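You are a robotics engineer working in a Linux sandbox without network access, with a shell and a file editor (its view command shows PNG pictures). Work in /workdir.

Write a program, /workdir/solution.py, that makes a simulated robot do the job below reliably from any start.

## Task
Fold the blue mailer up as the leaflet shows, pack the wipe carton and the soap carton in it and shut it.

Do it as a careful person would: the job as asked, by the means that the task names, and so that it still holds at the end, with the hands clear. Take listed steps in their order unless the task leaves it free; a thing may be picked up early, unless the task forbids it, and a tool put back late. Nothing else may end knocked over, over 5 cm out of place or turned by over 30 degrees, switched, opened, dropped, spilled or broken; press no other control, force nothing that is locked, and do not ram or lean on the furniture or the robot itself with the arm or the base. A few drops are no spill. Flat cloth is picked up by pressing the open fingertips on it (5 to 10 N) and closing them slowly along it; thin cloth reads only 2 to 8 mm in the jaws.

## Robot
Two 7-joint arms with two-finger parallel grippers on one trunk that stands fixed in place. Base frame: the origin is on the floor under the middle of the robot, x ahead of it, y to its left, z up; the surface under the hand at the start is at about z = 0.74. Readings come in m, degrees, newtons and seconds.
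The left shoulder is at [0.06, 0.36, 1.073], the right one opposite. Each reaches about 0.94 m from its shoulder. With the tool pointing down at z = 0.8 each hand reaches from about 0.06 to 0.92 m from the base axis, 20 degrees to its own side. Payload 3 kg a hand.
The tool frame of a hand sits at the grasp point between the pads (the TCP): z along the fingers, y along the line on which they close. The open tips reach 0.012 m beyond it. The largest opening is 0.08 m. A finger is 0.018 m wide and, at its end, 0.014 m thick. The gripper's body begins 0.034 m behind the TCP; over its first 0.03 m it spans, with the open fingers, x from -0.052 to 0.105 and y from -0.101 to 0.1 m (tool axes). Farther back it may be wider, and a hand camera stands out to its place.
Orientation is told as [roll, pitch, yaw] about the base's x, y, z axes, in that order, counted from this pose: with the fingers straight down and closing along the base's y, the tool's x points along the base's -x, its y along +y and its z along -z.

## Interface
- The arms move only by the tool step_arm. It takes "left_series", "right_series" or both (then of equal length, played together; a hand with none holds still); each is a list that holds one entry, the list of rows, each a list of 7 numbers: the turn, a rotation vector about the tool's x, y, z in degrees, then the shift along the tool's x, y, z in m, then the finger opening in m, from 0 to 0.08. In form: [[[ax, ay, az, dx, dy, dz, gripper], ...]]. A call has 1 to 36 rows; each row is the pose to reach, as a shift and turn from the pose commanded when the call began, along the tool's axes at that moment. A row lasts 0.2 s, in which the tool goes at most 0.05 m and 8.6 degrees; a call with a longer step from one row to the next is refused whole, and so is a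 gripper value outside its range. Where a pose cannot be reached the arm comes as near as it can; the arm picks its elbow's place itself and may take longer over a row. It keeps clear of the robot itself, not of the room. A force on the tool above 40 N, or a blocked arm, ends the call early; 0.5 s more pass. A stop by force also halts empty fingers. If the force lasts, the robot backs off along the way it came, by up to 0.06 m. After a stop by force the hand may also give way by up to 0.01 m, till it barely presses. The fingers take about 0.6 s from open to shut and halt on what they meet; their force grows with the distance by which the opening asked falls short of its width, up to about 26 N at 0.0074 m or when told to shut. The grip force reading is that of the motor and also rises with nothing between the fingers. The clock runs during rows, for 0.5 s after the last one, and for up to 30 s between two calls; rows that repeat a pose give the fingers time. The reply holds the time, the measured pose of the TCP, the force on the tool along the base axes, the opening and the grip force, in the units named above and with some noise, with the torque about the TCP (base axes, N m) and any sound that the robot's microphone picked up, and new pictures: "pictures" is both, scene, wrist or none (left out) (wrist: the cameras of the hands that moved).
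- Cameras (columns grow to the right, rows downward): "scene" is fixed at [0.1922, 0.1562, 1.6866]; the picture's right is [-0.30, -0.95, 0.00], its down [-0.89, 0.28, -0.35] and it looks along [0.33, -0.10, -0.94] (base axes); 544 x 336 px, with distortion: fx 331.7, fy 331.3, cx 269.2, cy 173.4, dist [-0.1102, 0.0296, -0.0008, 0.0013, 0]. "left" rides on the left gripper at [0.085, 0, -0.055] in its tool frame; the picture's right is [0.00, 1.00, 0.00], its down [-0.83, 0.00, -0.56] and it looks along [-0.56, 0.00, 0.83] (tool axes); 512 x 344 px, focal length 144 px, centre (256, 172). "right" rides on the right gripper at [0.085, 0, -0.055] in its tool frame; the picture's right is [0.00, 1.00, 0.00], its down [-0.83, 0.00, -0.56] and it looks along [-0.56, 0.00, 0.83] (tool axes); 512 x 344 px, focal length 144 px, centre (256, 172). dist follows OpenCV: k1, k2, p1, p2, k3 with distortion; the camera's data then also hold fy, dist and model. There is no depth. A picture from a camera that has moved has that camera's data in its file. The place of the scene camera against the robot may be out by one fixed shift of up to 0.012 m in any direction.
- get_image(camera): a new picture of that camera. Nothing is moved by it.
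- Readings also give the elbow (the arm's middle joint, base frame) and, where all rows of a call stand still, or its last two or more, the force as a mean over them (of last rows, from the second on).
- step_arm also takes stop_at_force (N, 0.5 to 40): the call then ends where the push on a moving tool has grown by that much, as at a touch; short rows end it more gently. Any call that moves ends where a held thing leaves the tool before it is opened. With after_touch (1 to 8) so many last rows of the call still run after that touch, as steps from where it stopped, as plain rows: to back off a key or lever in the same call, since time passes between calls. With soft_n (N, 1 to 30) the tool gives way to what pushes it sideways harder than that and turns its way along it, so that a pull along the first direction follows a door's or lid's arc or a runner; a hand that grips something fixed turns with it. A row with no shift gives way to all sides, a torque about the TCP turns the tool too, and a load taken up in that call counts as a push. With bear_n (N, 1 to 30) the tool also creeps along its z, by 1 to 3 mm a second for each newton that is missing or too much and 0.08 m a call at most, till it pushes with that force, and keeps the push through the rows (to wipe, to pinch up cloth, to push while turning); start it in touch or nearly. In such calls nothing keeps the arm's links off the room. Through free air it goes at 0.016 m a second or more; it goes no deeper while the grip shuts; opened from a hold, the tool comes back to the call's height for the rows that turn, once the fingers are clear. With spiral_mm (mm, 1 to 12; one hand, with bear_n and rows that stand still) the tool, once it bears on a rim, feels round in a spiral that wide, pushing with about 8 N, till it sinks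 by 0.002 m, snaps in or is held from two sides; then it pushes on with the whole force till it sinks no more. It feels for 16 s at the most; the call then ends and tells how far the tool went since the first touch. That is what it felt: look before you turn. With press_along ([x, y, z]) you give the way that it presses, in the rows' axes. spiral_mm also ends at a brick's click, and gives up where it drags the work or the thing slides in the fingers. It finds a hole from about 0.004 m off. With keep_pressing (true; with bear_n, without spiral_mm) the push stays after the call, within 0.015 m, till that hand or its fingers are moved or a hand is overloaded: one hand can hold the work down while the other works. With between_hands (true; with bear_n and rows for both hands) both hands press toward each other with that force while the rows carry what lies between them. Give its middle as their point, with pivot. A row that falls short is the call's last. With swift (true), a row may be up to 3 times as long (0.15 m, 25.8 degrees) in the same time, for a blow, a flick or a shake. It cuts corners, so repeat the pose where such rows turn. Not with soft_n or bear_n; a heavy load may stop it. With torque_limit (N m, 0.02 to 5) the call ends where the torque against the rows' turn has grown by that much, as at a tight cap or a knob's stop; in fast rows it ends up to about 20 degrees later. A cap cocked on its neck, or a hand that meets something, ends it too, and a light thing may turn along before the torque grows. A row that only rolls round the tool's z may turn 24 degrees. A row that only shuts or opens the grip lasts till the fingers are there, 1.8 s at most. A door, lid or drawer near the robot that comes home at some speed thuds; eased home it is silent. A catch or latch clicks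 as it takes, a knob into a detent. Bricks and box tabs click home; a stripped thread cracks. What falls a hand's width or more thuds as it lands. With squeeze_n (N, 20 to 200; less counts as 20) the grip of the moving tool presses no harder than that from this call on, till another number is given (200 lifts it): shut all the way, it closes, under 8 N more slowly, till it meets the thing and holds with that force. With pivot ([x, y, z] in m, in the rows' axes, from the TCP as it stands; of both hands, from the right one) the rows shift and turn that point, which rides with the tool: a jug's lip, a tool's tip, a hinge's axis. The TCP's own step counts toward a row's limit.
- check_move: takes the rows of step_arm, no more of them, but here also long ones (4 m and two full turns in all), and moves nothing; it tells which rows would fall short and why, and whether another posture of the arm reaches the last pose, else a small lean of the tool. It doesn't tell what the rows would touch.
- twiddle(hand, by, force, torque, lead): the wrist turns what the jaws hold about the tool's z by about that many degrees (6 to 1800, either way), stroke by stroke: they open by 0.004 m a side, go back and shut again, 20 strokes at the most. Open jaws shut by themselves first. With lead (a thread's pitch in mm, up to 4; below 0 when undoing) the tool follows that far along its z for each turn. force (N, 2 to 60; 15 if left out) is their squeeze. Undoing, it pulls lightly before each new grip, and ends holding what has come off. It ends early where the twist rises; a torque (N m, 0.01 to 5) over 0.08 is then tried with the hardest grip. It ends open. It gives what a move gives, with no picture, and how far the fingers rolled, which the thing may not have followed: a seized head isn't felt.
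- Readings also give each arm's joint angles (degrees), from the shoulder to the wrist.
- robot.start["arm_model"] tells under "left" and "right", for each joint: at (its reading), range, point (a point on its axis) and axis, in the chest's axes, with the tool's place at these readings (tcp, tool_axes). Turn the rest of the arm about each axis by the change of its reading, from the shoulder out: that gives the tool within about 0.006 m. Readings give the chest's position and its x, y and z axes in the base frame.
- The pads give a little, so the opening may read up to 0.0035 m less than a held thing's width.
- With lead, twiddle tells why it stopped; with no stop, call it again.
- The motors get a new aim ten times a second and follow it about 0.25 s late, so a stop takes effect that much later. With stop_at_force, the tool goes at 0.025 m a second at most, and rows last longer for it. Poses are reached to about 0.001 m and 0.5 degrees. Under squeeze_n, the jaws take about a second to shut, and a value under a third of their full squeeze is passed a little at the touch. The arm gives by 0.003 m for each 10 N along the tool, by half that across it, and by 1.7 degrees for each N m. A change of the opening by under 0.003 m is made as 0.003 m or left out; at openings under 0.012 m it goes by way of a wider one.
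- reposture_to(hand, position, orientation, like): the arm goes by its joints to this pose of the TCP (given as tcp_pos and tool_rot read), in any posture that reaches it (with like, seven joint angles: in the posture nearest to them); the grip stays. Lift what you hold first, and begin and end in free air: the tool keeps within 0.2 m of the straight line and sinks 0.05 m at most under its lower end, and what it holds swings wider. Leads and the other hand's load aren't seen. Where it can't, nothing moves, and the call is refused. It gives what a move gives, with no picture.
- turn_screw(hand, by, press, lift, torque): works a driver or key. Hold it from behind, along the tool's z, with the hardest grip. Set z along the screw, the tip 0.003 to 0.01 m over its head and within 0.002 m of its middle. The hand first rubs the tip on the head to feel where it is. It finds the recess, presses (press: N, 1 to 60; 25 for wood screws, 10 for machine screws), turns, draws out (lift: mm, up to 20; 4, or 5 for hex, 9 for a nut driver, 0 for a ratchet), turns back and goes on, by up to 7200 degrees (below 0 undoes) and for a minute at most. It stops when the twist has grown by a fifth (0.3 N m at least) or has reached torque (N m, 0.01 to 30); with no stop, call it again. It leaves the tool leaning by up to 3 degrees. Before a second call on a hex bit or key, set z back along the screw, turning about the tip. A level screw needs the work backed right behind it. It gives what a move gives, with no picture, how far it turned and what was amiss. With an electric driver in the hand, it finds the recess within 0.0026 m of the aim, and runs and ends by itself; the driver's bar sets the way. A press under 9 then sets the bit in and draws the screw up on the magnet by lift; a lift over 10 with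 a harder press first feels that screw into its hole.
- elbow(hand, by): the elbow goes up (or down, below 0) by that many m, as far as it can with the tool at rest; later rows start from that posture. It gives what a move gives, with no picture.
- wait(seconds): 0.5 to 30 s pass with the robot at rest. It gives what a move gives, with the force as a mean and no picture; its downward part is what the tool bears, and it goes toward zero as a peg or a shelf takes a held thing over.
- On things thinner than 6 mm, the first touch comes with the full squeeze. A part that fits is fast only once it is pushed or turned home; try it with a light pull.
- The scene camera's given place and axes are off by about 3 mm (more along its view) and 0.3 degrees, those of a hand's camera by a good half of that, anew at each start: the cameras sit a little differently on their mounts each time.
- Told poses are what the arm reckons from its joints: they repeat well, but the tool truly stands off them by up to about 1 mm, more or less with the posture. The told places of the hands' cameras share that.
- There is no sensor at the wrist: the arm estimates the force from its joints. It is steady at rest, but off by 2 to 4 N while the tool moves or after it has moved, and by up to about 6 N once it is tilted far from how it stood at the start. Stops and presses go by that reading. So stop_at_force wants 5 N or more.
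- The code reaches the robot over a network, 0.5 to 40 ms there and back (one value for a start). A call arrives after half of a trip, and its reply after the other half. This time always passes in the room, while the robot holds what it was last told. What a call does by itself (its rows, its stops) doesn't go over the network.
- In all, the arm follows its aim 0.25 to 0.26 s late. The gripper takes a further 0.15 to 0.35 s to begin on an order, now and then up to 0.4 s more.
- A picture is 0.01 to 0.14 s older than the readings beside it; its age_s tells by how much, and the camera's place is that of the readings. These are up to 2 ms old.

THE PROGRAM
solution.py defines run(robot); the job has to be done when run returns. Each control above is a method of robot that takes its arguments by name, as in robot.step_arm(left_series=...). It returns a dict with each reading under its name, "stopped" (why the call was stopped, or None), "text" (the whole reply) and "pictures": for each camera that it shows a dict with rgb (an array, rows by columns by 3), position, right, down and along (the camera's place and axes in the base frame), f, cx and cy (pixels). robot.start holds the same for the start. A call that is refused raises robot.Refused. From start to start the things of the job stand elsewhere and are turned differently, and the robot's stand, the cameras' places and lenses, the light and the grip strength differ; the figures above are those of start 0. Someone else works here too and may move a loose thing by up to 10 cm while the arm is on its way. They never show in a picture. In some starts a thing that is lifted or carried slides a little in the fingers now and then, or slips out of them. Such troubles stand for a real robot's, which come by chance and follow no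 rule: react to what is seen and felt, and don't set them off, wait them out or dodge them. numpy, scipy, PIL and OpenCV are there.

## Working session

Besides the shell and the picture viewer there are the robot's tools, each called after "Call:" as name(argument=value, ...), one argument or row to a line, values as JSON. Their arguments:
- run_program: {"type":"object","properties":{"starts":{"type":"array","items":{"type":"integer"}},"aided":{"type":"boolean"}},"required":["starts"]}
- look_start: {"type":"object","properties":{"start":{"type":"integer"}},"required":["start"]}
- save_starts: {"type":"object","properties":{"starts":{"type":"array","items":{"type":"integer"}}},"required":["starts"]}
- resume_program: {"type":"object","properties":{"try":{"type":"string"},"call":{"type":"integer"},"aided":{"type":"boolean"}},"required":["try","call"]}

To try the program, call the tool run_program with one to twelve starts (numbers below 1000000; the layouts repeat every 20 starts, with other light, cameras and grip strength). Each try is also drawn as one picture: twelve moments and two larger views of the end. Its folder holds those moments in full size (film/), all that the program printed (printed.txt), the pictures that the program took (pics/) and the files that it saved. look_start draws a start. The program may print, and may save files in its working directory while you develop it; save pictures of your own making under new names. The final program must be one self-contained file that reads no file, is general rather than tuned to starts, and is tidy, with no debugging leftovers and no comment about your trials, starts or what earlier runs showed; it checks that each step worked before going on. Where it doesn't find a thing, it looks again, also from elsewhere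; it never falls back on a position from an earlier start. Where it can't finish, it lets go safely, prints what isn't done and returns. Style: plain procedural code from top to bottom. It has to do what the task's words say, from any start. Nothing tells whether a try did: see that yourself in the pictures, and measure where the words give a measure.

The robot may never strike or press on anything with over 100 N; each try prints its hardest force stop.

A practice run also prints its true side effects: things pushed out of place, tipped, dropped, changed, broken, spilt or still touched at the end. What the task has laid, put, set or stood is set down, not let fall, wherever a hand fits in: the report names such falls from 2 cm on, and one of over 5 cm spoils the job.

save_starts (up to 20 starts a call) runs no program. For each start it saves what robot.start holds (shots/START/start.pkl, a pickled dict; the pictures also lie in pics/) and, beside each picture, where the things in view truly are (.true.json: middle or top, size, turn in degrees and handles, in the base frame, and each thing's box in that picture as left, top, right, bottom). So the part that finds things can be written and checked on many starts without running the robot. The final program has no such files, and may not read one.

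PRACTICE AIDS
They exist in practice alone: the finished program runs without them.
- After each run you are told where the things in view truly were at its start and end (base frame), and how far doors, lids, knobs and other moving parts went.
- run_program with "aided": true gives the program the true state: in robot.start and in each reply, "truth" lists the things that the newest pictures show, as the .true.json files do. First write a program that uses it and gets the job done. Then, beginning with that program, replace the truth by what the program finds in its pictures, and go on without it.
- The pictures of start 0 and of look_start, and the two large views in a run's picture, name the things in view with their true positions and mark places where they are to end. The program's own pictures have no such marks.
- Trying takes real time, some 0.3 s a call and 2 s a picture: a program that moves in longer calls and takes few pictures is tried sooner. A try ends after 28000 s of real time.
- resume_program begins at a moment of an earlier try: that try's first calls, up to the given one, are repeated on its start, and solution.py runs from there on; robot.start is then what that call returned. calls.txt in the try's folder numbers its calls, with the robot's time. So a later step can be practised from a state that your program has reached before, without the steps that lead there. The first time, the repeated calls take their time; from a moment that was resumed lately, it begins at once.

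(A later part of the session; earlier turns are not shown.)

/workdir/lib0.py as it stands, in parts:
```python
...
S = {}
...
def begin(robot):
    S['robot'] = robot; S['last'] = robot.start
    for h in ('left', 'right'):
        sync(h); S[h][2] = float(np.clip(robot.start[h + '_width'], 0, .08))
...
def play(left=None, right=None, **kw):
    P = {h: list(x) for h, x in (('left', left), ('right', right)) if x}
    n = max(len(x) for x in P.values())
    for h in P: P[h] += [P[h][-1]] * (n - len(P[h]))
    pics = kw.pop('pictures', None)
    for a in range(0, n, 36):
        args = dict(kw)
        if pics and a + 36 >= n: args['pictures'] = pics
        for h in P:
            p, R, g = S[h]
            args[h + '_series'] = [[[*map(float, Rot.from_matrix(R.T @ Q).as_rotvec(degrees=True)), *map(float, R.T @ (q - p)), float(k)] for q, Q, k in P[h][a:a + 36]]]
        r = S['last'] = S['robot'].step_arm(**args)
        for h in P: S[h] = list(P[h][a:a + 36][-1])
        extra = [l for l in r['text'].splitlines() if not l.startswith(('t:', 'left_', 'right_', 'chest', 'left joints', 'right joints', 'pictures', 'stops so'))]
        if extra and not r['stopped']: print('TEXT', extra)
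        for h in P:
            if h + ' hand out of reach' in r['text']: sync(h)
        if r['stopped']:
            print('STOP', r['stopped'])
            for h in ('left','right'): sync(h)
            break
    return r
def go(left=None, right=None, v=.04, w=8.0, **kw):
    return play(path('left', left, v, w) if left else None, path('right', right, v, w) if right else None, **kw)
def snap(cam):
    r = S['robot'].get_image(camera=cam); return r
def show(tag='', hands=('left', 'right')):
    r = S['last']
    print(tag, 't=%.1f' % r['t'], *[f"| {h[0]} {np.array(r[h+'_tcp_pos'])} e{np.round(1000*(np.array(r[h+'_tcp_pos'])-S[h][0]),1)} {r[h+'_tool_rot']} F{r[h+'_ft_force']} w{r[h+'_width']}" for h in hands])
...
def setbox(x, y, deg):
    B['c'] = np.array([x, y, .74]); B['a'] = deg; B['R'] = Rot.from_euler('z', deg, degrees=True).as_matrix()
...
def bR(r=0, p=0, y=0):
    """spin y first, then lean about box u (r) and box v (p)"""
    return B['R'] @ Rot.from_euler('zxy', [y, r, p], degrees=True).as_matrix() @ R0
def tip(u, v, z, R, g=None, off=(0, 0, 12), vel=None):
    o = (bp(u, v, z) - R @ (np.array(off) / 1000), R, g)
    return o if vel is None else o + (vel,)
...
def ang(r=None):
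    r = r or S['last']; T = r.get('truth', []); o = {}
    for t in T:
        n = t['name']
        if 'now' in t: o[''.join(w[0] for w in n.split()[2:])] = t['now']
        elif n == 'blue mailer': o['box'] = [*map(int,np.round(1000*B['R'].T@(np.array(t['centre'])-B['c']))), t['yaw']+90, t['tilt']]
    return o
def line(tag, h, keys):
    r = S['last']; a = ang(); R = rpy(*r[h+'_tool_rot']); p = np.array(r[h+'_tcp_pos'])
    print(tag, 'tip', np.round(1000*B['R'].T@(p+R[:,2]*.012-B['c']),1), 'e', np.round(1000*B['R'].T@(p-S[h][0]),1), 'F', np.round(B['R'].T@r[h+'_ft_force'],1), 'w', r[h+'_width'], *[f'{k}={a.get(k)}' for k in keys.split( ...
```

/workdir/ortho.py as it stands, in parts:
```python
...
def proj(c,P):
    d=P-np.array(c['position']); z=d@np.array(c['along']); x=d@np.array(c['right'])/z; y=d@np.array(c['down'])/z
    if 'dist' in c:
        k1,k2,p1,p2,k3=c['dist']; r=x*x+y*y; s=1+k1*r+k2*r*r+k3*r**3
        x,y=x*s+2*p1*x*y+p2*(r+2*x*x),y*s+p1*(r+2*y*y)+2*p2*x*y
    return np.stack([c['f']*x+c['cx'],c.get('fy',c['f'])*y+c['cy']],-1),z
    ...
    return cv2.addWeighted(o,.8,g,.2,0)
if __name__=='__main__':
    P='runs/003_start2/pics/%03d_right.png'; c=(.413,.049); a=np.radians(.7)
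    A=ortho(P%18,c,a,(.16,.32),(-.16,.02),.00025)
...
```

Call:
resume_program(
  try="runs/007_start2",
  call=1,
  aided=true,
)

```text
start 2: the program ran to its end; ended at 37 s after 29 calls; force stops 2, the hardest at 40 N; side effects: none; picture: runs/012_start2/film.png
truly, at the start (base frame, m): blue mailer middle [0.413, 0.049, 0.741], turned -89.0 degrees; wipe carton middle [0.625, 0.256, 0.749], turned 5.0 degrees; blue mailer inside top [0.417, 0.049, 0.743], turned -89.0 degrees; soap carton middle [0.554, -0.228, 0.749], turned -51.0 degrees; blue mailer left lid wing middle [0.603, 0.166, 0.741], turned to 0.0 degrees (shut 90.0, open 0.0); blue mailer left back ear middle [0.506, 0.178, 0.741], turned to 0.0 degrees (shut 90.0, open 0.0); blue mailer left wall top middle [0.411, 0.219, 0.741], turned to 0.0 degrees (shut 90.0, open 0.0); blue mailer left inner wall middle [0.411, 0.253, 0.741], turned to 0.0 degrees (shut 90.0, open 0.0); blue mailer left outer wall middle [0.412, 0.184, 0.741], turned to 0.0 degrees (shut 90.0, open 0.0); blue mailer lid middle [0.603, 0.051, 0.741], turned to 0.0 degrees (shut 90.0, open 0.0); blue mailer back wall middle [0.509, 0.05, 0.741], turned to -0.0 degrees (shut 90.0, open 0.0); yellow t-shirt middle [0.521, 0.45, 0.772], its own corners (two of the hem, then the upper outer ends) [[0.442, 0.445, 0.741], [0.514, 0.454, 0.741], [0.57, 0.351, 0.741], [0.466, 0.526, 0.741]], the middle of its top edge [0.605, 0.427, 0.745], 20% lying open; blue mailer tuck flap middle [0.693, 0.052, 0.741], turned to -0.0 degrees (shut 90.0, open 0.0); blue mailer left front ear middle [0.318, 0.177, 0.741], turned to -0.0 degrees (shut 90.0, open 0.0); mailer leaflet middle [0.835, 0.014, 0.873], turned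 -92.0 degrees; blue mailer right lid wing middle [0.605, -0.065, 0.741], turned to 0.0 degrees (shut 90.0, open 0.0)
truly, at the end (base frame, m): blue mailer middle [0.421, 0.05, 0.741], turned -88.0 degrees; wipe carton middle [0.625, 0.256, 0.749], turned 5.0 degrees; blue mailer inside top [0.425, 0.05, 0.743], turned -88.0 degrees; soap carton middle [0.554, -0.228, 0.749], turned -51.0 degrees; blue mailer front wall middle [0.327, 0.046, 0.75], turned to 15.4 degrees (shut 90.0, open 0.0); blue mailer back wall middle [0.517, 0.053, 0.741], turned to -0.0 degrees (shut 90.0, open 0.0); blue mailer right front ear middle [0.333, -0.083, 0.75], turned to -0.0 degrees (shut 90.0, open 0.0); blue mailer right outer wall middle [0.427, -0.085, 0.742], turned to 0.0 degrees (shut 90.0, open 0.0); blue mailer left outer wall middle [0.416, 0.184, 0.742], turned to 0.1 degrees (shut 90.0, open 0.0); blue mailer right back ear middle [0.521, -0.075, 0.742], turned to 0.0 degrees (shut 90.0, open 0.0); blue mailer left front ear middle [0.323, 0.174, 0.75], turned to -0.0 degrees (shut 90.0, open 0.0); blue mailer right wall top middle [0.428, -0.12, 0.742], turned to -0.0 degrees (shut 90.0, open 0.0); blue mailer lid middle [0.611, 0.057, 0.742], turned to 0.0 degrees (shut 90.0, open 0.0); blue mailer left wall top middle [0.414, 0.219, 0.742], turned to -0.0 degrees (shut 90.0, open 0.0); blue mailer right inner wall middle [0.43, -0.154, 0.742], turned to -0.0 degrees (shut 90.0, open 0.0); blue mailer right lid wing middle [0.617, -0.058, 0.742], turned to 0.0 degrees (shut 90.0, open 0.0)
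truly, parts that move: blue mailer left lid wing turns from 90 (shut) to 0 (open) degrees: 0 at the start, 0 to 0 on the way, 0 at the end; blue mailer left back ear turns from 90 (shut) to 0 (open) degrees: 0 at the start, 0 to 0 on the way, 0 at the end; blue mailer left wall top turns from 90 (shut) to 0 (open) degrees: 0 at the start, 0 to 0 on the way, -0 at the end; blue mailer left inner wall turns from 90 (shut) to 0 (open) degrees: 0 at the start, 0 to 0 on the way, 0 at the end; blue mailer left outer wall turns from 90 (shut) to 0 (open) degrees: 0 at the start, 0 to 0.1 on the way, 0.1 at the end; blue mailer lid turns from 90 (shut) to 0 (open) degrees: 0 at the start, 0 to 0 on the way, 0 at the end; blue mailer back wall turns from 90 (shut) to 0 (open) degrees: -0 at the start, -0 to -0 on the way, -0 at the end; blue mailer tuck flap turns from 90 (shut) to 0 (open) degrees: -0 at the start, -0 to -0 on the way, -0 at the end
[0.278  0.0212 0.7531] e[ 0.5 -0.4  0.3] [0.0, 0.1, 1.0] F[-0.7, -1.0, 0.5] w0.0
push tip [-135.1  -25.1    0.8] e [-5.1 -0.1  0. ] F [-14.9  -0.7   3.5] w 0.0 fw=1.4 box=[0, 0, 1, 1.0, 0]
 t=19.0 | l [0.4326 0.046  0.7579] e[4.5 0.7 6. ] [0.2, -30.0, -89.2] F[8.5, 2.7, 14.8] w0.0599
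th3 tip [-135.2  -25.5    3.2] e [-5.1 -0.4 -0.6] F [-12.3  -0.2   0.2] w 0.0 fw=3.5 rfe=0.0 box=[0, 0, 1, 1.0, 0]
th6 tip [-134.8  -25.5    5.8] e [-5.  -0.5 -1. ] F [-13.2  -0.7  -0.7] w 0.0 fw=6.0 rfe=0.0 box=[0, 0, 1, 1.0, 0]
th10 tip [-134.1  -25.6   10. ] e [-4.8 -0.6 -0.7] F [-13.5  -0.4  -1. ] w 0.0 fw=9.8 rfe=0.0 box=[0, 0, 1, 1.0, 0]
th14 tip [-133.3  -25.8   13.9] e [-4.9 -0.8 -0.7] F [-12.2  -2.3  -0.5] w 0.0 fw=13.5 rfe=0.0 box=[0, 0, 1, 1.0, 0]
th18 tip [-132.6  -25.9   17.1] e [-5.3 -0.9 -1.3] F [-14.2  -1.   -0.4] w 0.0 fw=16.3 rfe=0.0 box=[0, 0, 1, 1.0, 0]
th24 tip [-130.7  -25.8   22.1] e [-5.5 -0.7 -1.9] F [-12.5  -0.6  -1.2] w 0.0 fw=21.4 rfe=0.0 box=[0, 0, 1, 1.0, 0]
th30 tip [-128.   -25.9   28.9] e [-5.5 -0.9 -0.4] F [-15.7  -2.8   2. ] w 0.0 fw=27.8 rfe=-0.0 box=[0, 0, 1, 1.0, 0]
th38 tip [-123.3  -25.7   36.4] e [-5.2 -0.7  0.5] F [-15.2  -2.9   4. ] w 0.0 fw=36.3 rfe=-0.0 box=[0, 0, 1, 1.0, 0]
STOP stopped in row 2 (left hand): the force on the tool passed its limit at 40 N (the readings are from after the stop); the commanded pose is now the measured one
th45 tip [-122.5  -25.7   36.2] e [0. 0. 0.] F [-0.1 -1.2  0.7] w 0.0 fw=13.6 rfe=-0.0 box=[5, 0, 1, 2.0, 0]
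5 t=30.7 | l [0.4384 0.0453 0.7579] e[ 1.1 -0.5  6. ] [0.2, -30.1, -89.2] F[0.3, 2.5, 17.3] w0.0604 | r [0.2822 0.0196 0.753 ] e[-0.8  0.2  0.2] [0.1, 0.0, 2.1] F[0.5, -0.3, -0.1] w0.0
push tip [-133.3  -24.4    1.3] e [-4.2  0.5  0.5] F [-9.5  0.2  3. ] w 0.0 fw=13.6 box=[0, 0, 1, 2.0, 0]
 t=32.6 | l [0.438  0.0453 0.7579] e[ 5.7 -0.3  7. ] [0.3, -30.1, -89.1] F[10.4, 1.8, 17.7] w0.0593
th3 tip [-132.9  -24.3    3.5] e [-3.9  0.6 -0.2] F [-9.3  0.7  1.8] w 0.0 fw=15.8 rfe=-0.0 box=[0, 0, 1, 2.0, 0]
th6 tip [-132.1  -24.5    6.2] e [-3.3  0.5 -0.5] F [-7.3  0.5  2.3] w 0.0 fw=18.2 rfe=-0.0 box=[0, 0, 1, 2.0, 0]
th10 tip [-130.6  -24.6   10.7] e [-2.5  0.4  0.2] F [-6.  -0.3  1.6] w 0.0 fw=22.4 rfe=-0.0 box=[0, 0, 1, 2.0, 0]
STOP stopped in row 1 (left hand): the force on the tool passed its limit at 40 N (the readings are from after the stop); the commanded pose is now the measured one
th14 tip [-130.   -25.1   11.8] e [0. 0. 0.] F [-0.1 -0.8  0.6] w 0.0 fw=16.6 rfe=-0.0 box=[3, 1, 1, 2.0, 0]
```

```bash
cd /workdir; cat $(ls -d runs/*/ | tail -1)printed.txt | head -14
```

```text
3 t=7.0 | l [0.4329 0.0455 0.7579] e[0.8 0.2 4. ] [0.1, -30.0, -89.2] F[0.7, 1.9, 12.0] w0.0602 | r [0.2773 0.0216 0.7528] e[-0.2 -0.   0. ] [-0.1, 0.2, 0.7] F[0.1, 0.0, 0.8] w0.0
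push tip [-135.3  -25.6    1.1] e [-4.2 -0.5  0.3] F [-10.7  -0.4   3.2] w 0.0 fw=-0.0 box=[0, 0, 1, 1.0, 0]
 t=8.5 | l [0.4327 0.0456 0.7579] e[3.6 0.3 5. ] [0.2, -30.0, -89.2] F[5.9, 1.8, 13.9] w0.06
th3 tip [-135.2  -25.4    2.7] e [-4.2 -0.3 -1.1] F [-9.6 -0.5 -0.5] w 0.0 fw=1.6 rfe=0.0 box=[0, 0, 1, 1.0, 0]
th6 tip [-135.   -25.4    6. ] e [-4.3 -0.3 -0.9] F [-9.2 -1.2 -0.8] w 0.0 fw=4.6 rfe=0.0 box=[0, 0, 1, 1.0, 0]
th10 tip [-134.7  -25.4    9.6] e [-4.4 -0.4 -1.3] F [-9.2 -0.7 -2.1] w 0.0 fw=7.7 rfe=0.0 box=[0, 0, 1, 1.0, 0]
th14 tip [-133.4  -25.7   13.5] e [-4.  -0.7 -1.3] F [-10.4  -0.4  -1.4] w 0.0 fw=10.9 rfe=0.0 box=[1, 0, 1, 1.0, 0]
th18 tip [-132.6  -25.6   17.3] e [-4.3 -0.6 -1.4] F [-11.1  -2.   -1.2] w 0.0 fw=13.8 rfe=0.0 box=[1, 0, 1, 1.0, 0]
th24 tip [-125.3  -25.8   24.9] e [ 0.7 -0.8  0.5] F [ 0.7 -0.6 -0.4] w 0.0 fw=1.6 rfe=0.0 box=[1, 0, 1, 1.0, 0]
4 t=17.3 | l [0.4329 0.046  0.7579] e[0.8 0.7 5. ] [0.0, -29.9, -89.2] F[-1.0, 4.6, 14.0] w0.0602 | r [0.278  0.0212 0.7531] e[ 0.5 -0.4  0.3] [0.0, 0.1, 1.0] F[-0.7, -1.0, 0.5] w0.0
push tip [-135.1  -25.1    0.8] e [-5.1 -0.1  0. ] F [-14.9  -0.7   3.5] w 0.0 fw=1.4 box=[0, 0, 1, 1.0, 0]
 t=19.0 | l [0.4326 0.046  0.7579] e[4.5 0.7 6. ] [0.2, -30.0, -89.2] F[8.5, 2.7, 14.8] w0.0599
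th3 tip [-135.2  -25.5    3.2] e [-5.1 -0.4 -0.6] F [-12.3  -0.2   0.2] w 0.0 fw=3.5 rfe=0.0 box=[0, 0, 1, 1.0, 0]
th6 tip [-134.8  -25.5    5.8] e [-5.  -0.5 -1. ] F [-13.2  -0.7  -0.7] w 0.0 fw=6.0 rfe=0.0 box=[0, 0, 1, 1.0, 0]
```

```bash
cd /workdir; cat > hand_meas.py <<'E'
from ortho import *
def plane(f,o,ex,ey,xr,yr,res):
    c=json.load(open(f.replace('.png','.json'))); im=cv2.imread(f)
    Y,X=np.meshgrid(np.arange(yr[1],yr[0],-res),np.arange(xr[0],xr[1],res),indexing='ij')
    P=np.array(o)+(X[...,None]*np.array(ex)+Y[...,None]*np.array(ey))/1000
    uv,d=proj(c,P); uv=(uv-.5).astype(np.float32)
    o=cv2.remap(im,uv[...,0],uv[...,1],cv2.INTER_CUBIC); o=cv2.convertScaleAbs(o,alpha=2.0,beta=-70); g=o.copy()
    for x in range(xr[0],xr[1],10):
        r=int((x-xr[0])/res); cv2.line(g,(r,0),(r,9999),(0,0,255)); cv2.putText(o,str(x),(r+1,10),0,.35,(0,0,255))
    for y in range(yr[0],yr[1],10):
        r=int((yr[1]-y)/res); cv2.line(g,(0,r),(9999,r),(0,0,255)); cv2.putText(o,str(y),(0,r-1),0,.35,(0,0,255))
    return cv2.addWeighted(o,.85,g,.15,0)
if __name__=='__main__':
    P='runs/003_start2/pics/%03d_right.png'
    A=plane(P%31,(.5498,.1195-.012,.9878),(-1,0,0),(0,0,1),(-80,120),(-10,170),.3)
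    B=plane(P%36,(.5499,.0797-.01,.9878),(1,0,0),(0,0,1),(-120,120),(-10,170),.3)
    cv2.imwrite('v/a.png',np.hstack([A,B]))
E
python3 hand_meas.py
```

```text
(no output)
```

View /workdir/v/a.png

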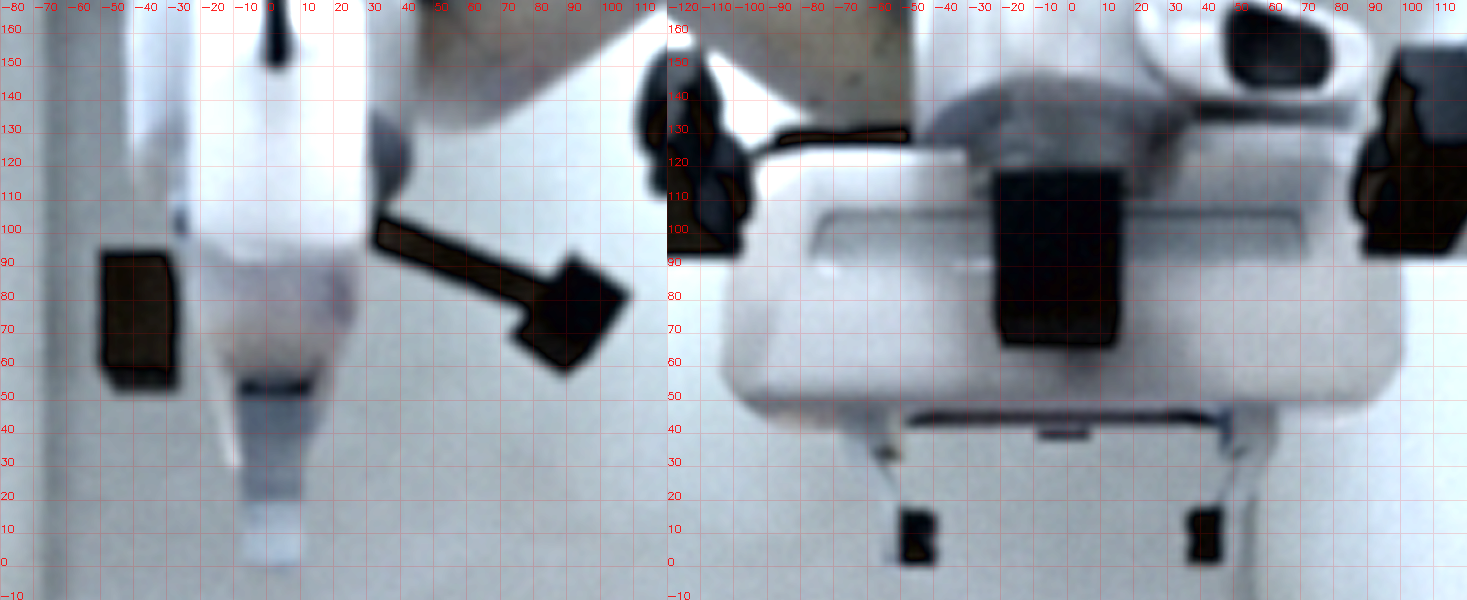

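```bash
cd /workdir; cat > e1.py <<'E'
def run(robot):
    begin(robot); setbox(.413,.049,.7)
    RR=bR(0,0,0); RL=bR(0,22,-180); g=.06; z0=6.2; hu=30
    go(right=[tip(-145,-15,100,RR,0),tip(-138,-15,6,RR)],left=[tip(hu+30,0,80,RL,g),tip(hu,0,z0+3,RL,g)],pictures='wrist'); show(); print(S['last']['left_joint angles'],S['last']['right_joint angles'])
    go(left=[tip(hu,0,z0,RL,g,vel=.001),tip(hu-1,0,z0-4,RL,g,vel=.001)], right=[tip(-136,-15,0.6,RR,vel=.001)]); show()
    r=go(right=[tip(-131,-15,0.6,RR,vel=.001)],left=[tip(hu-4,0,z0-6,RL,g,vel=.001)]); line('push','right','fw box'); show('',['left'])
    def arc(th,r): t=np.radians(th); return tip(-64-r*np.cos(t)-9,-15,r*np.sin(t)+.6,RR,vel=.004)
    go(right=[arc(t,58) for t in (4,8,12,15)]); line('15','right','fw box')
    go(right=[tip(-139,-15,12,RR),tip(-138,-15,3,RR),tip(-137,-15,.6,RR,vel=.001)]); line('rel','right','fw box')
    go(right=[tip(-132,-15,.6,RR,vel=.001)]); line('push','right','fw box')
    for t,r in ((10,59),(20,59.5),(30,60),(40,60.5)):
        go(right=[arc(t-5,r),arc(t,r)]); line(t,'right','fw box')
    if ang()['fw']<20: return
    RR=bR(0,-25,0)
    def arc2(th,d=12):
        t=np.radians(th); f=np.radians(65); e=np.array([-np.cos(t),np.sin(t)]); n=np.array([-np.sin(t),-np.cos(t)])
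        P=np.array([-64,1.5])+1.5*n+(62*e+d*np.array([np.cos(f),-np.sin(f)]) if th<65 else (62-d)*e)
        return tip(P[0],-15,P[1],RR,off=(-9,0,12))
    go(right=[tip(-140,-15,30,bR()),tip(-135,-15,11,RR,off=(-9,0,12))]); line('rel','right','fw box')
    go(right=[arc2(20),arc2(25)]); line('25','right','fw box')
    at=25
    for ts,b in (((35,45,60),25),((45,60,75,90),45),((70,80,90,105),55),((120,),65),((135,),70)):
        for t in ts:
            go(right=[arc2(a) for a in range(at+5,t+1,5)]); at=t; line('th%d'%t,'right','fw rfe box')
        go(right=[arc2(a) for a in np.linspace(t,b,5)]); at=b; line('back','right','fw rfe box')
    for k in (2,5,15):
        S['last']=robot.wait(seconds=k); line('wait','right','fw rfe box')
E
cat lib0.py e1.py > solution.py
```

```text
(no output)
```

Call:
resume_program(
  try="runs/007_start2",
  call=1,
  aided=true,
)

```text
start 2: the program ran to its end; ended at 20 s after 10 calls; force stops 0; side effects: mailer is still touched; picture: runs/013_start2/film.png
truly, at the start (base frame, m): blue mailer middle [0.413, 0.049, 0.741], turned -89.0 degrees; wipe carton middle [0.625, 0.256, 0.749], turned 5.0 degrees; blue mailer inside top [0.417, 0.049, 0.743], turned -89.0 degrees; soap carton middle [0.554, -0.228, 0.749], turned -51.0 degrees; blue mailer left lid wing middle [0.603, 0.166, 0.741], turned to 0.0 degrees (shut 90.0, open 0.0); blue mailer left back ear middle [0.506, 0.178, 0.741], turned to 0.0 degrees (shut 90.0, open 0.0); blue mailer left wall top middle [0.411, 0.219, 0.741], turned to 0.0 degrees (shut 90.0, open 0.0); blue mailer left inner wall middle [0.411, 0.253, 0.741], turned to 0.0 degrees (shut 90.0, open 0.0); blue mailer left outer wall middle [0.412, 0.184, 0.741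], turned to 0.0 degrees (shut 90.0, open 0.0); blue mailer lid middle [0.603, 0.051, 0.741], turned to 0.0 degrees (shut 90.0, open 0.0); blue mailer back wall middle [0.509, 0.05, 0.741], turned to -0.0 degrees (shut 90.0, open 0.0); yellow t-shirt middle [0.521, 0.45, 0.772], its own corners (two of the hem, then the upper outer ends) [[0.442, 0.445, 0.741], [0.514, 0.454, 0.741], [0.57, 0.351, 0.741], [0.466, 0.526, 0.741]], the middle of its top edge [0.605, 0.427, 0.745], 20% lying open; blue mailer tuck flap middle [0.693, 0.052, 0.741], turned to -0.0 degrees (shut 90.0, open 0.0); blue mailer left front ear middle [0.318, 0.177, 0.741], turned to -0.0 degrees (shut 90.0, open 0.0); mailer leaflet middle [0.835, 0.014, 0.873], turned -92.0 degrees; blue mailer right lid wing middle [0.605, -0.065, 0.741], turned to 0.0 degrees (shut 90.0, open 0.0)
truly, at the end (base frame, m): blue mailer middle [0.414, 0.049, 0.741], turned -89.0 degrees; wipe carton middle [0.625, 0.256, 0.749], turned 5.0 degrees; blue mailer inside top [0.418, 0.049, 0.743], turned -89.0 degrees; soap carton middle [0.554, -0.228, 0.749], turned -51.0 degrees; blue mailer front wall middle [0.319, 0.047, 0.742], turned to -0.0 degrees (shut 90.0, open 0.0); blue mailer back wall middle [0.509, 0.05, 0.741], turned to 0.0 degrees (shut 90.0, open 0.0); blue mailer right front ear middle [0.321, -0.081, 0.742], turned to 0.0 degrees (shut 90.0, open 0.0); blue mailer left outer wall middle [0.412, 0.184, 0.742], turned to 0.0 degrees (shut 90.0, open 0.0); blue mailer right outer wall middle [0.416, -0.086, 0.742], turned to 0.0 degrees (shut 90.0, open 0.0); blue mailer left back ear middle [0.506, 0.178, 0.742], turned to 0.0 degrees (shut 90.0, open 0.0); blue mailer right back ear middle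 [0.51, -0.079, 0.742], turned to 0.0 degrees (shut 90.0, open 0.0); blue mailer left front ear middle [0.318, 0.176, 0.742], turned to 0.0 degrees (shut 90.0, open 0.0); blue mailer lid middle [0.603, 0.051, 0.742], turned to -0.0 degrees (shut 90.0, open 0.0); blue mailer left wall top middle [0.411, 0.218, 0.742], turned to -0.0 degrees (shut 90.0, open 0.0); blue mailer right wall top middle [0.416, -0.121, 0.742], turned to -0.0 degrees (shut 90.0, open 0.0); blue mailer left lid wing middle [0.603, 0.167, 0.742], turned to 0.0 degrees (shut 90.0, open 0.0)
truly, parts that move: blue mailer left lid wing turns from 90 (shut) to 0 (open) degrees: 0 at the start, 0 to 0 on the way, 0 at the end; blue mailer left back ear turns from 90 (shut) to 0 (open) degrees: 0 at the start, 0 to 0 on the way, 0 at the end; blue mailer left wall top turns from 90 (shut) to 0 (open) degrees: 0 at the start, 0 to 0 on the way, -0 at the end; blue mailer left inner wall turns from 90 (shut) to 0 (open) degrees: 0 at the start, 0 to 0 on the way, 0 at the end; blue mailer left outer wall turns from 90 (shut) to 0 (open) degrees: 0 at the start, 0 to 0 on the way, 0 at the end; blue mailer lid turns from 90 (shut) to 0 (open) degrees: 0 at the start, 0 to 0 on the way, -0 at the end; blue mailer back wall turns from 90 (shut) to 0 (open) degrees: -0 at the start, -0 to 0.1 on the way, 0 at the end; blue mailer tuck flap turns from 90 (shut) to 0 (open) degrees: -0 at the start, -0 to -0 on the way, -0 at the end
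 t=6.2 | l [0.4473 0.0498 0.7598] e[-0.2  0.4 -0.5] [0.0, -22.2, -179.2] F[-1.2, 1.8, 1.3] w0.0604 | r [0.2752 0.0316 0.7582] e[ 0.  -0.7  0.2] [0.0, 0.2, 0.7] F[1.1, -0.7, 0.0] w0.0
[18.6, 33.9, 16.3, 122.6, 4.9, 43.2, -149.6] [36.8, 26.5, 18.1, 142.9, -33.7, 14.2, 85.2]
 t=8.4 | l [0.4473 0.0496 0.7575] e[0.8 0.2 4.2] [0.0, -21.9, -179.1] F[-2.2, 3.1, 14.0] w0.0604 | r [0.2776 0.0318 0.7528] e[ 0.4 -0.5  0.2] [0.0, 0.2, 0.7] F[0.0, -0.5, 1.5] w0.0
push tip [-135.1  -15.4    1.2] e [-4.  -0.4  0.6] F [-10.3  -2.3   3.4] w 0.0 fw=-0.0 box=[0, 0, 1, 1.0, 0]
 t=9.9 | l [0.4473 0.0496 0.7575] e[3.8 0.2 6.2] [0.0, -21.6, -179.1] F[2.3, 3.3, 14.5] w0.0604
15 tip [-133.2  -15.9   14. ] e [-4.1 -0.9 -1.6] F [-9.5 -0.9 -1.9] w 0.0 fw=11.0 box=[1, 0, 2, 1.0, 0]
rel tip [-137.   -15.4    1. ] e [ 0.  -0.4  0.4] F [-0.7 -0.1  0.8] w 0.0 fw=-0.0 box=[1, 0, 1, 1.0, 0]
push tip [-134.5  -15.3    1. ] e [-2.4 -0.3  0.4] F [-4.9 -0.5  1.8] w 0.0 fw=-0.0 box=[1, 0, 1, 1.0, 0]
10 tip [-134.   -15.5    9.6] e [-2.8 -0.5 -1.2] F [-6.2 -2.2 -1.8] w 0.0 fw=7.4 box=[1, 0, 1, 1.0, 0]
20 tip [-128.2  -15.5   21.3] e [ 0.7 -0.5  0.3] F [-0.7 -1.1  0.7] w 0.0 fw=-0.0 box=[1, 0, 1, 1.0, 0]
30 tip [-124.6  -15.7   30.3] e [ 0.4 -0.7 -0.3] F [ 0.3 -1.6 -0.3] w 0.0 fw=-0.0 box=[1, 0, 1, 1.0, 0]
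40 tip [-118.6  -15.7   39.3] e [ 0.7 -0.7 -0.2] F [-0.8 -0.6 -0.6] w 0.0 fw=-0.0 box=[1, 0, 1, 1.0, 0]
```

```bash
cd /workdir; cat > pr.sh <<'E'
#!/bin/bash
# print the part of the newest printed.txt that the tool's reply cut off
f=$(ls -d runs/*/ | tail -1)printed.txt; head -c -${1:-1950} $f
E
chmod +x pr.sh; ./pr.sh
```

```text
(no output)
```

```bash
cd /workdir; python3 - <<'E'
s=open('e1.py').read()
a=s.index("    go(right=[tip(-145"); b=s.index("    r=go(right=[tip(-131")
s=s[:a]+"    S['left']=list(tip(hu-1,0,z0-4,RL,g)); S['right']=list(tip(-136,-15,.6,RR,0)); snap('right')\n"+s[b:]
s=s.replace("tip(-131,-15,0.6,RR,vel=.001)],left=[tip(hu-4,0,z0-6,","tip(-128.5,-15,0.4,RR,vel=.001)],left=[tip(hu-7,0,z0-9,").replace("arc(t,58) for t in (4,8,12,15)","arc(t,55.5) for t in (4,8,12,16,20,24,27)")
s=s.replace("go(right=[tip(-139,-15,12,RR),tip(-138,-15,3,RR),tip(-137,-15,.6,RR,vel=.001)])","go(left=[tip(hu-5,0,z0-8,RL,g)],right=[tip(-139,-15,20,RR),tip(-138,-15,4,RR),tip(-137,-15,.6,RR,vel=.001)])")
open('e1.py','w').write(s)
E
cat lib0.py e1.py > solution.py
```

```text
(no output)
```

Call:
resume_program(
  try="runs/013_start2",
  call=3,
  aided=true,
)

```text
start 2: the program ran to its end; ended at 21 s after 9 calls; force stops 1, the hardest at 40 N; side effects: mailer is still touched; picture: runs/014_start2/film.png
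truly, at the start (base frame, m): blue mailer middle [0.413, 0.049, 0.741], turned -89.0 degrees; wipe carton middle [0.625, 0.256, 0.749], turned 5.0 degrees; blue mailer inside top [0.417, 0.049, 0.743], turned -89.0 degrees; soap carton middle [0.554, -0.228, 0.749], turned -51.0 degrees; blue mailer left lid wing middle [0.603, 0.166, 0.741], turned to 0.0 degrees (shut 90.0, open 0.0); blue mailer left back ear middle [0.506, 0.178, 0.741], turned to 0.0 degrees (shut 90.0, open 0.0); blue mailer left wall top middle [0.411, 0.219, 0.741], turned to 0.0 degrees (shut 90.0, open 0.0); blue mailer left inner wall middle [0.411, 0.253, 0.741], turned to 0.0 degrees (shut 90.0, open 0.0); blue mailer left outer wall middle [0.412, 0.184, 0.741], turned to 0.0 degrees (shut 90.0, open 0.0); blue mailer lid middle [0.603, 0.051, 0.741], turned to 0.0 degrees (shut 90.0, open 0.0); blue mailer back wall middle [0.509, 0.05, 0.741], turned to -0.0 degrees (shut 90.0, open 0.0); yellow t-shirt middle [0.521, 0.45, 0.772], its own corners (two of the hem, then the upper outer ends) [[0.442, 0.445, 0.741], [0.514, 0.454, 0.741], [0.57, 0.351, 0.741], [0.466, 0.526, 0.741]], the middle of its top edge [0.605, 0.427, 0.745], 20% lying open; blue mailer tuck flap middle [0.693, 0.052, 0.741], turned to -0.0 degrees (shut 90.0, open 0.0); blue mailer left front ear middle [0.318, 0.177, 0.741], turned to -0.0 degrees (shut 90.0, open 0.0); mailer leaflet middle [0.835, 0.014, 0.873], turned -92.0 degrees; blue mailer right lid wing middle [0.605, -0.065, 0.741], turned to 0.0 degrees (shut 90.0, open 0.0)
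truly, at the end (base frame, m): blue mailer middle [0.417, 0.048, 0.741], turned -89.0 degrees; wipe carton middle [0.625, 0.256, 0.749], turned 5.0 degrees; blue mailer inside top [0.421, 0.048, 0.743], turned -89.0 degrees; soap carton middle [0.554, -0.228, 0.749], turned -51.0 degrees; blue mailer front wall middle [0.322, 0.047, 0.744], turned to 4.0 degrees (shut 90.0, open 0.0); blue mailer back wall middle [0.513, 0.05, 0.741], turned to -0.0 degrees (shut 90.0, open 0.0); blue mailer right front ear middle [0.325, -0.082, 0.744], turned to 0.0 degrees (shut 90.0, open 0.0); blue mailer left outer wall middle [0.415, 0.183, 0.742], turned to 0.0 degrees (shut 90.0, open 0.0); blue mailer right outer wall middle [0.42, -0.087, 0.742], turned to 0.0 degrees (shut 90.0, open 0.0); blue mailer left back ear middle [0.509, 0.179, 0.742], turned to 0.0 degrees (shut 90.0, open 0.0); blue mailer right back ear middle [0.514, -0.079, 0.742], turned to 0.0 degrees (shut 90.0, open 0.0); blue mailer left front ear middle [0.321, 0.175, 0.744], turned to -0.0 degrees (shut 90.0, open 0.0); blue mailer lid middle [0.607, 0.052, 0.741], turned to 0.0 degrees (shut 90.0, open 0.0); blue mailer left wall top middle [0.414, 0.218, 0.742], turned to -0.0 degrees (shut 90.0, open 0.0); blue mailer right wall top middle [0.42, -0.121, 0.742], turned to -0.0 degrees (shut 90.0, open 0.0); blue mailer left lid wing middle [0.606, 0.167, 0.742], turned to 0.0 degrees (shut 90.0, open 0.0)
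truly, parts that move: blue mailer left lid wing turns from 90 (shut) to 0 (open) degrees: 0 at the start, 0 to 0 on the way, 0 at the end; blue mailer left back ear turns from 90 (shut) to 0 (open) degrees: 0 at the start, 0 to 0 on the way, 0 at the end; blue mailer left wall top turns from 90 (shut) to 0 (open) degrees: 0 at the start, 0 to 0 on the way, -0 at the end; blue mailer left inner wall turns from 90 (shut) to 0 (open) degrees: 0 at the start, 0 to 0 on the way, 0 at the end; blue mailer left outer wall turns from 90 (shut) to 0 (open) degrees: 0 at the start, 0 to 0 on the way, 0 at the end; blue mailer lid turns from 90 (shut) to 0 (open) degrees: 0 at the start, 0 to 0 on the way, 0 at the end; blue mailer back wall turns from 90 (shut) to 0 (open) degrees: -0 at the start, -0 to -0 on the way, -0 at the end; blue mailer tuck flap turns from 90 (shut) to 0 (open) degrees: -0 at the start, -0 to -0 on the way, -0 at the end
push tip [-135.   -15.2    1.2] e [-6.4 -0.2  0.8] F [-15.7  -2.9   4.9] w 0.0 fw=-0.0 box=[0, 0, 1, 1.0, 0]
 t=10.5 | l [0.4472 0.0496 0.7575] e[6.7 0.3 9.2] [0.1, -21.2, -179.1] F[7.5, 3.5, 19.7] w0.0604
15 tip [-129.7  -16.2   24.7] e [-7.1 -1.1 -1.1] F [-17.3  -4.6   2. ] w 0.0 fw=21.9 box=[1, 0, 1, 1.0, 0]
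STOP stopped in row 5 (left hand): the force on the tool passed its limit at 40 N (the readings are from after the stop); the commanded pose is now the measured one
rel tip [-137.7  -14.7    3.5] e [0. 0. 0.] F [ 1.  -0.2 -0.1] w 0.0 fw=4.3 box=[0, 0, 1, 1.0, 0]
push tip [-131.5  -14.9    0.9] e [0.5 0.1 0.3] F [-0.5 -0.2  1.5] w 0.0 fw=3.9 box=[4, -1, 1, 1.0, 0]
10 tip [-130.8  -15.5   10.5] e [ 0.3 -0.5 -0.3] F [-0.1 -0.9  0.2] w 0.0 fw=4.0 box=[4, -1, 1, 1.0, 0]
20 tip [-128.5  -15.    20.9] e [ 0.4 -0.  -0.1] F [ 0.6 -1.8 -0.2] w 0.0 fw=4.0 box=[4, -1, 1, 1.0, 0]
30 tip [-124.1  -14.7   30.3] e [ 0.9  0.3 -0.3] F [-0.  -0.9  0.1] w 0.0 fw=4.0 box=[4, -1, 1, 1.0, 0]
40 tip [-118.9  -14.8   38.8] e [ 0.5  0.2 -0.7] F [-0.3 -1.  -0.7] w 0.0 fw=4.0 box=[4, -1, 1, 1.0, 0]
```

```bash
cd /workdir; ./pr.sh; head -5 runs/013_start2/calls.txt
```

```text
1 2.9 s step_arm
2 6.2 s step_arm
3 8.4 s step_arm
4 9.9 s step_arm
5 11.8 s step_arm
```

```bash
cd /workdir; cat > e1.py <<'E'
def low(R,g):
    return -min((R@np.array([x,s*(g*500+y),0]))[2] for x in (-8.8,8.8) for y in (0,14) for s in (-1,1))
def run(robot):
    begin(robot); setbox(.413,.049,.7); snap('left')
    for name,RL,g in (('back edge',bR(-15,0,0),.0),('corner',bR(-15,15,0),0),('side edge',bR(0,20,0),.04),('flat',bR(0,0,0),.04)):
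        z0=3+low(RL,g)
        go(left=[tip(0,0,z0+6,RL,g)]*3+[tip(0,0,z0+1,RL,g,vel=.002)])
        for dz in (2,5):
            for du,dv in ((10,0),(0,0),(0,8),(0,0)):
                p=1000*B['R'].T@(S['left'][0]+RL[:,2]*.012-B['c'])
                r=go(left=[tip(p[0],p[1],z0-dz,RL,g,vel=.001),tip(du,dv,z0-dz,RL,g,vel=.002)]); line(f'{name} {dz}','left','box')
E
sed -i "s/print('STOP', r\['stopped'\])/print('STOP', r['stopped'][:75])/" lib0.py; cat lib0.py e1.py > solution.py
```

```text
(no output)
```

Call:
resume_program(
  try="runs/007_start2",
  call=1,
  aided=true,
)

```text
start 2: the program ran to its end; ended at 68 s after 37 calls; force stops 5, the hardest at 40 N; side effects: mailer is still touched; picture: runs/015_start2/film.png
truly, at the start (base frame, m): blue mailer middle [0.413, 0.049, 0.741], turned -89.0 degrees; wipe carton middle [0.625, 0.256, 0.749], turned 5.0 degrees; blue mailer inside top [0.417, 0.049, 0.743], turned -89.0 degrees; soap carton middle [0.554, -0.228, 0.749], turned -51.0 degrees; blue mailer left lid wing middle [0.603, 0.166, 0.741], turned to 0.0 degrees (shut 90.0, open 0.0); blue mailer left back ear middle [0.506, 0.178, 0.741], turned to 0.0 degrees (shut 90.0, open 0.0); blue mailer left wall top middle [0.411, 0.219, 0.741], turned to 0.0 degrees (shut 90.0, open 0.0); blue mailer left inner wall middle [0.411, 0.253, 0.741], turned to 0.0 degrees (shut 90.0, open 0.0); blue mailer left outer wall middle [0.412, 0.184, 0.741], turned to 0.0 degrees (shut 90.0, open 0.0); blue mailer lid middle [0.603, 0.051, 0.741], turned to 0.0 degrees (shut 90.0, open 0.0); blue mailer back wall middle [0.509, 0.05, 0.741], turned to -0.0 degrees (shut 90.0, open 0.0); yellow t-shirt middle [0.521, 0.45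, 0.772], its own corners (two of the hem, then the upper outer ends) [[0.442, 0.445, 0.741], [0.514, 0.454, 0.741], [0.57, 0.351, 0.741], [0.466, 0.526, 0.741]], the middle of its top edge [0.605, 0.427, 0.745], 20% lying open; blue mailer tuck flap middle [0.693, 0.052, 0.741], turned to -0.0 degrees (shut 90.0, open 0.0); blue mailer left front ear middle [0.318, 0.177, 0.741], turned to -0.0 degrees (shut 90.0, open 0.0); mailer leaflet middle [0.835, 0.014, 0.873], turned -92.0 degrees; blue mailer right lid wing middle [0.605, -0.065, 0.741], turned to 0.0 degrees (shut 90.0, open 0.0)
truly, at the end (base frame, m): blue mailer middle [0.422, 0.044, 0.741], turned -90.0 degrees; wipe carton middle [0.625, 0.256, 0.749], turned 5.0 degrees; blue mailer inside top [0.426, 0.044, 0.743], turned -90.0 degrees; soap carton middle [0.554, -0.228, 0.749], turned -51.0 degrees; blue mailer front wall middle [0.326, 0.043, 0.742], turned to 0.1 degrees (shut 90.0, open 0.0); blue mailer back wall middle [0.517, 0.045, 0.741], turned to 0.0 degrees (shut 90.0, open 0.0); blue mailer left outer wall middle [0.421, 0.179, 0.742], turned to 0.1 degrees (shut 90.0, open 0.0); blue mailer right outer wall middle [0.423, -0.091, 0.741], turned to 0.0 degrees (shut 90.0, open 0.0); blue mailer left front ear middle [0.326, 0.172, 0.742], turned to 0.0 degrees (shut 90.0, open 0.0); blue mailer right front ear middle [0.328, -0.085, 0.742], turned to 0.0 degrees (shut 90.0, open 0.0); blue mailer left back ear middle [0.515, 0.173, 0.742], turned to 0.0 degrees (shut 90.0, open 0.0); blue mailer left wall top middle [0.42, 0.214, 0.742], turned to 0.0 degrees (shut 90.0, open 0.0); blue mailer right back ear middle [0.517, -0.084, 0.742], turned to 0.0 degrees (shut 90.0, open 0.0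); blue mailer right wall top middle [0.423, -0.126, 0.742], turned to 0.0 degrees (shut 90.0, open 0.0); blue mailer lid middle [0.611, 0.046, 0.741], turned to -0.0 degrees (shut 90.0, open 0.0); blue mailer left inner wall middle [0.42, 0.248, 0.742], turned to 0.0 degrees (shut 90.0, open 0.0)
truly, parts that move: blue mailer left lid wing turns from 90 (shut) to 0 (open) degrees: 0 at the start, 0 to 0 on the way, 0 at the end; blue mailer left back ear turns from 90 (shut) to 0 (open) degrees: 0 at the start, 0 to 0 on the way, 0 at the end; blue mailer left wall top turns from 90 (shut) to 0 (open) degrees: 0 at the start, 0 to 0 on the way, 0 at the end; blue mailer left inner wall turns from 90 (shut) to 0 (open) degrees: 0 at the start, 0 to 0 on the way, 0 at the end; blue mailer left outer wall turns from 90 (shut) to 0 (open) degrees: 0 at the start, 0 to 0.1 on the way, 0.1 at the end; blue mailer lid turns from 90 (shut) to 0 (open) degrees: 0 at the start, 0 to 0 on the way, -0 at the end; blue mailer back wall turns from 90 (shut) to 0 (open) degrees: -0 at the start, -0 to -0 on the way, 0 at the end; blue mailer tuck flap turns from 90 (shut) to 0 (open) degrees: -0 at the start, -0 to -0 on the way, -0 at the end
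-1, 1, 1.0, 0]
corner 2 tip [-0.2  8.3  7.9] e [-0.2  0.3  1.1] F [-1.5 -1.5  5.4] w 0.0 box=[1, 4, 1, 0.0, 0]
corner 2 tip [-0.4  1.3  7.9] e [-0.3  1.3  1.1] F [-1.7  5.   5.1] w 0.0 box=[2, -1, 1, 1.0, 0]
corner 5 tip [ 8.1 -0.2  6.4] e [-1.9 -0.2  2.6] F [-6.8  2.3 10.3] w 0.0 box=[10, -2, 1, 0.0, 0]
corner 5 tip [2.1 1.1 6.8] e [2.1 1.  3. ] F [3.4 2.8 8.3] w 0.0 box=[5, -1, 1, 0.0, 0]
corner 5 tip [0.3 6.8 6.8] e [ 0.3 -1.2  3. ] F [-1.  -2.8  9.2] w 0.0 box=[3, 4, 1, 0.0, 0]
corner 5 tip [0.5 2.  6.4] e [0.5 1.9 2.6] F [ 0.9  8.  10.6] w 0.0 box=[3, 0, 1, 0.0, 0]
side edge 2 tip [9.5 0.1 6.3] e [-0.5  0.1  2.3] F [-5.8  1.   8.4] w 0.0401 box=[9, -2, 1, 0.0, 0]
side edge 2 tip [1.9 0.5 6.3] e [1.8 0.5 2.3] F [4.2 1.2 7.3] w 0.0401 box=[5, -2, 1, 0.0, 0]
side edge 2 tip [-0.5  6.8  6.2] e [-0.5 -1.1  2.2] F [-2.  -4.3  9.2] w 0.0401 box=[4, 1, 1, 0.0, 0]
side edge 2 tip [0.5 1.6 6.3] e [0.5 1.6 2.3] F [1.1 5.4 8. ] w 0.0397 box=[5, -2, 1, 0.0, 0]
STOP stopped in row 6 (left hand): the force on the tool passed its limit at 40 
side edge 5 tip [1.5 1.  6.4] e [0. 0. 0.] F [-0.7  1.9  2.3] w 0.0401 box=[6, -3, 1, 0.0, 0]
side edge 5 tip [1.5 1.  6.2] e [1.5 1.  5.2] F [-4.2  8.2 16.9] w 0.0401 box=[6, -3, 1, 0.0, 0]
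side edge 5 tip [1.6 4.9 6.1] e [ 1.6 -3.1  5.1] F [-2.  -4.4 15.8] w 0.0397 box=[6, -1, 1, 0.0, 0]
side edge 5 tip [2.4 1.5 6.1] e [2.3 1.5 5.1] F [-1.4  9.4 18.9] w 0.0397 box=[7, -3, 1, 0.0, 0]
STOP stopped in row 1 (left hand): the force on the tool passed its limit at 40 
STOP stopped in row 7 (left hand): the force on the tool passed its limit at 40 
flat 2 tip [ 8.9 -0.1  3.4] e [0. 0. 0.] F [-1.2  0.7  0.5] w 0.0401 box=[11, -4, 1, 0.0, 0]
flat 2 tip [ 1.6 -0.9  3.2] e [ 1.6 -0.9  2.2] F [2.6 1.2 7.8] w 0.0401 box=[8, -5, 1, 1.0, 0]
flat 2 tip [-0.   6.3  3.5] e [-0.  -1.7  2.5] F [-1.3 -3.1  7.3] w 0.0397 box=[8, -3, 1, 0.0, 0]
flat 2 tip [0.2 0.2 3.4] e [0.2 0.2 2.4] F [-1.5  5.8 10.1] w 0.0397 box=[8, -5, 1, 0.0, 0]
STOP stopped in row 6 (left hand): the force on the tool passed its limit at 40 
flat 5 tip [0.1 0.5 4.3] e [0. 0. 0.] F [-0.1  1.3 -0.2] w 0.0401 box=[8, -5, 2, 0.0, 0]
flat 5 tip [0.3 0.3 3.2] e [0.3 0.3 5.2] F [-4.2  5.9 16. ] w 0.0401 box=[8, -5, 1, 0.0, 0]
STOP stopped in row 5 (left hand): the force on the tool passed its limit at 40 
flat 5 tip [0.6 0.9 3.6] e [0. 0. 0.] F [-1.1  1.8  0.5] w 0.0399 box=[8, -5, 1, 0.0, 0]
flat 5 tip [0.8 0.5 3.4] e [0.8 0.5 5.4] F [-3.7  8.1 16.1] w 0.0401 box=[9, -5, 1, 0.0, 0]
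```

```bash
cd /workdir; ./pr.sh
```

```text
back edge 2 tip [8.9 0.4 6.1] e [-1.1  0.3  1.5] F [-5.7  1.5  6.6] w 0.0 box=[5, -1, 1, 1.0, 0]
back edge 2 tip [1.2 1.2 6.3] e [1.2 1.1 1.7] F [2.6 0.4 4.5] w 0.0 box=[1, 0, 1, 1.0, 0]
back edge 2 tip [-0.8  8.4  6. ] e [-0.8  0.3  1.4] F [-1.6 -1.3  5.9] w 0.0 box=[0, 4, 1, 0.0, 0]
back edge 2 tip [-0.2  1.5  5.9] e [-0.1  1.4  1.3] F [-2.   4.7  7.1] w 0.0 box=[1, 1, 1, 1.0, 0]
back edge 5 tip [7.5 0.2 5.3] e [-2.5  0.1  3.7] F [-7.7  1.9 12.4] w 0.0 box=[8, -1, 1, 0.0, 0]
back edge 5 tip [3.  0.8 5.6] e [2.9 0.8 4. ] F [4.7 2.9 9.7] w 0.0 box=[5, 0, 1, 0.0, 0]
back edge 5 tip [-0.1  6.2  5.3] e [-0.1 -1.9  3.7] F [-2.6 -1.9 21.7] w 0.0 box=[2, 4, 1, 0.0, 0]
back edge 5 tip [-0.   3.4  5.2] e [-0.   3.3  3.6] F [-0.3  7.7 11.1] w 0.0 box=[3, 2, 1, 0.0, 0]
corner 2 tip [9.2 0.3 8. ] e [-0.9  0.2  1.2] F [-4.3  1.3  4.9] w 0.0 box=[8, -1, 1, 1.0, 0]
corner 2 tip [0.2 0.6 8. ] e [0.2 0.6 1.2] F [2.3 2.1 4.3] w 0.0 box=[2, -1, 1, 1.0, 0]
corner 2 tip [-0.2  8.3  7.9] e [-0.2  0.3  1.1] F [-1.5 -1.5  5.4] w 0.0 box=[1, 4, 1, 0.0, 0]
corner 2 tip [-0.4  1.3  7.9] e [-0.3  1.3  1.1] F [-1.7  5.   5.1] w 0.0 box=[2, -1, 1, 1.0, 0]
corner 5 tip [ 8.1 -0.2  6.4] e [-1.9 -0.2  2.6] F [-6.8  2.3 10.3] w 0.0 box=[10, -2, 1, 0.0, 0]
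corner 5 tip [2.1 1.1 6.8] e [2.1 1.  3. ] F [3.4 2.8 8.3] w 0.0 box=[5, -1, 1, 0.0, 0]
corner 5 tip [0.3 6.8 6.8] e [ 0.3 -1.2  3. ] F [-1.  -2.8  9.2] w 0.0 box=[3, 4, 1, 0.0, 0]
corner 5 tip [0.5 2.  6.4] e [0.5 1.9 2.6] F [ 0.9  8.  10.6] w
```

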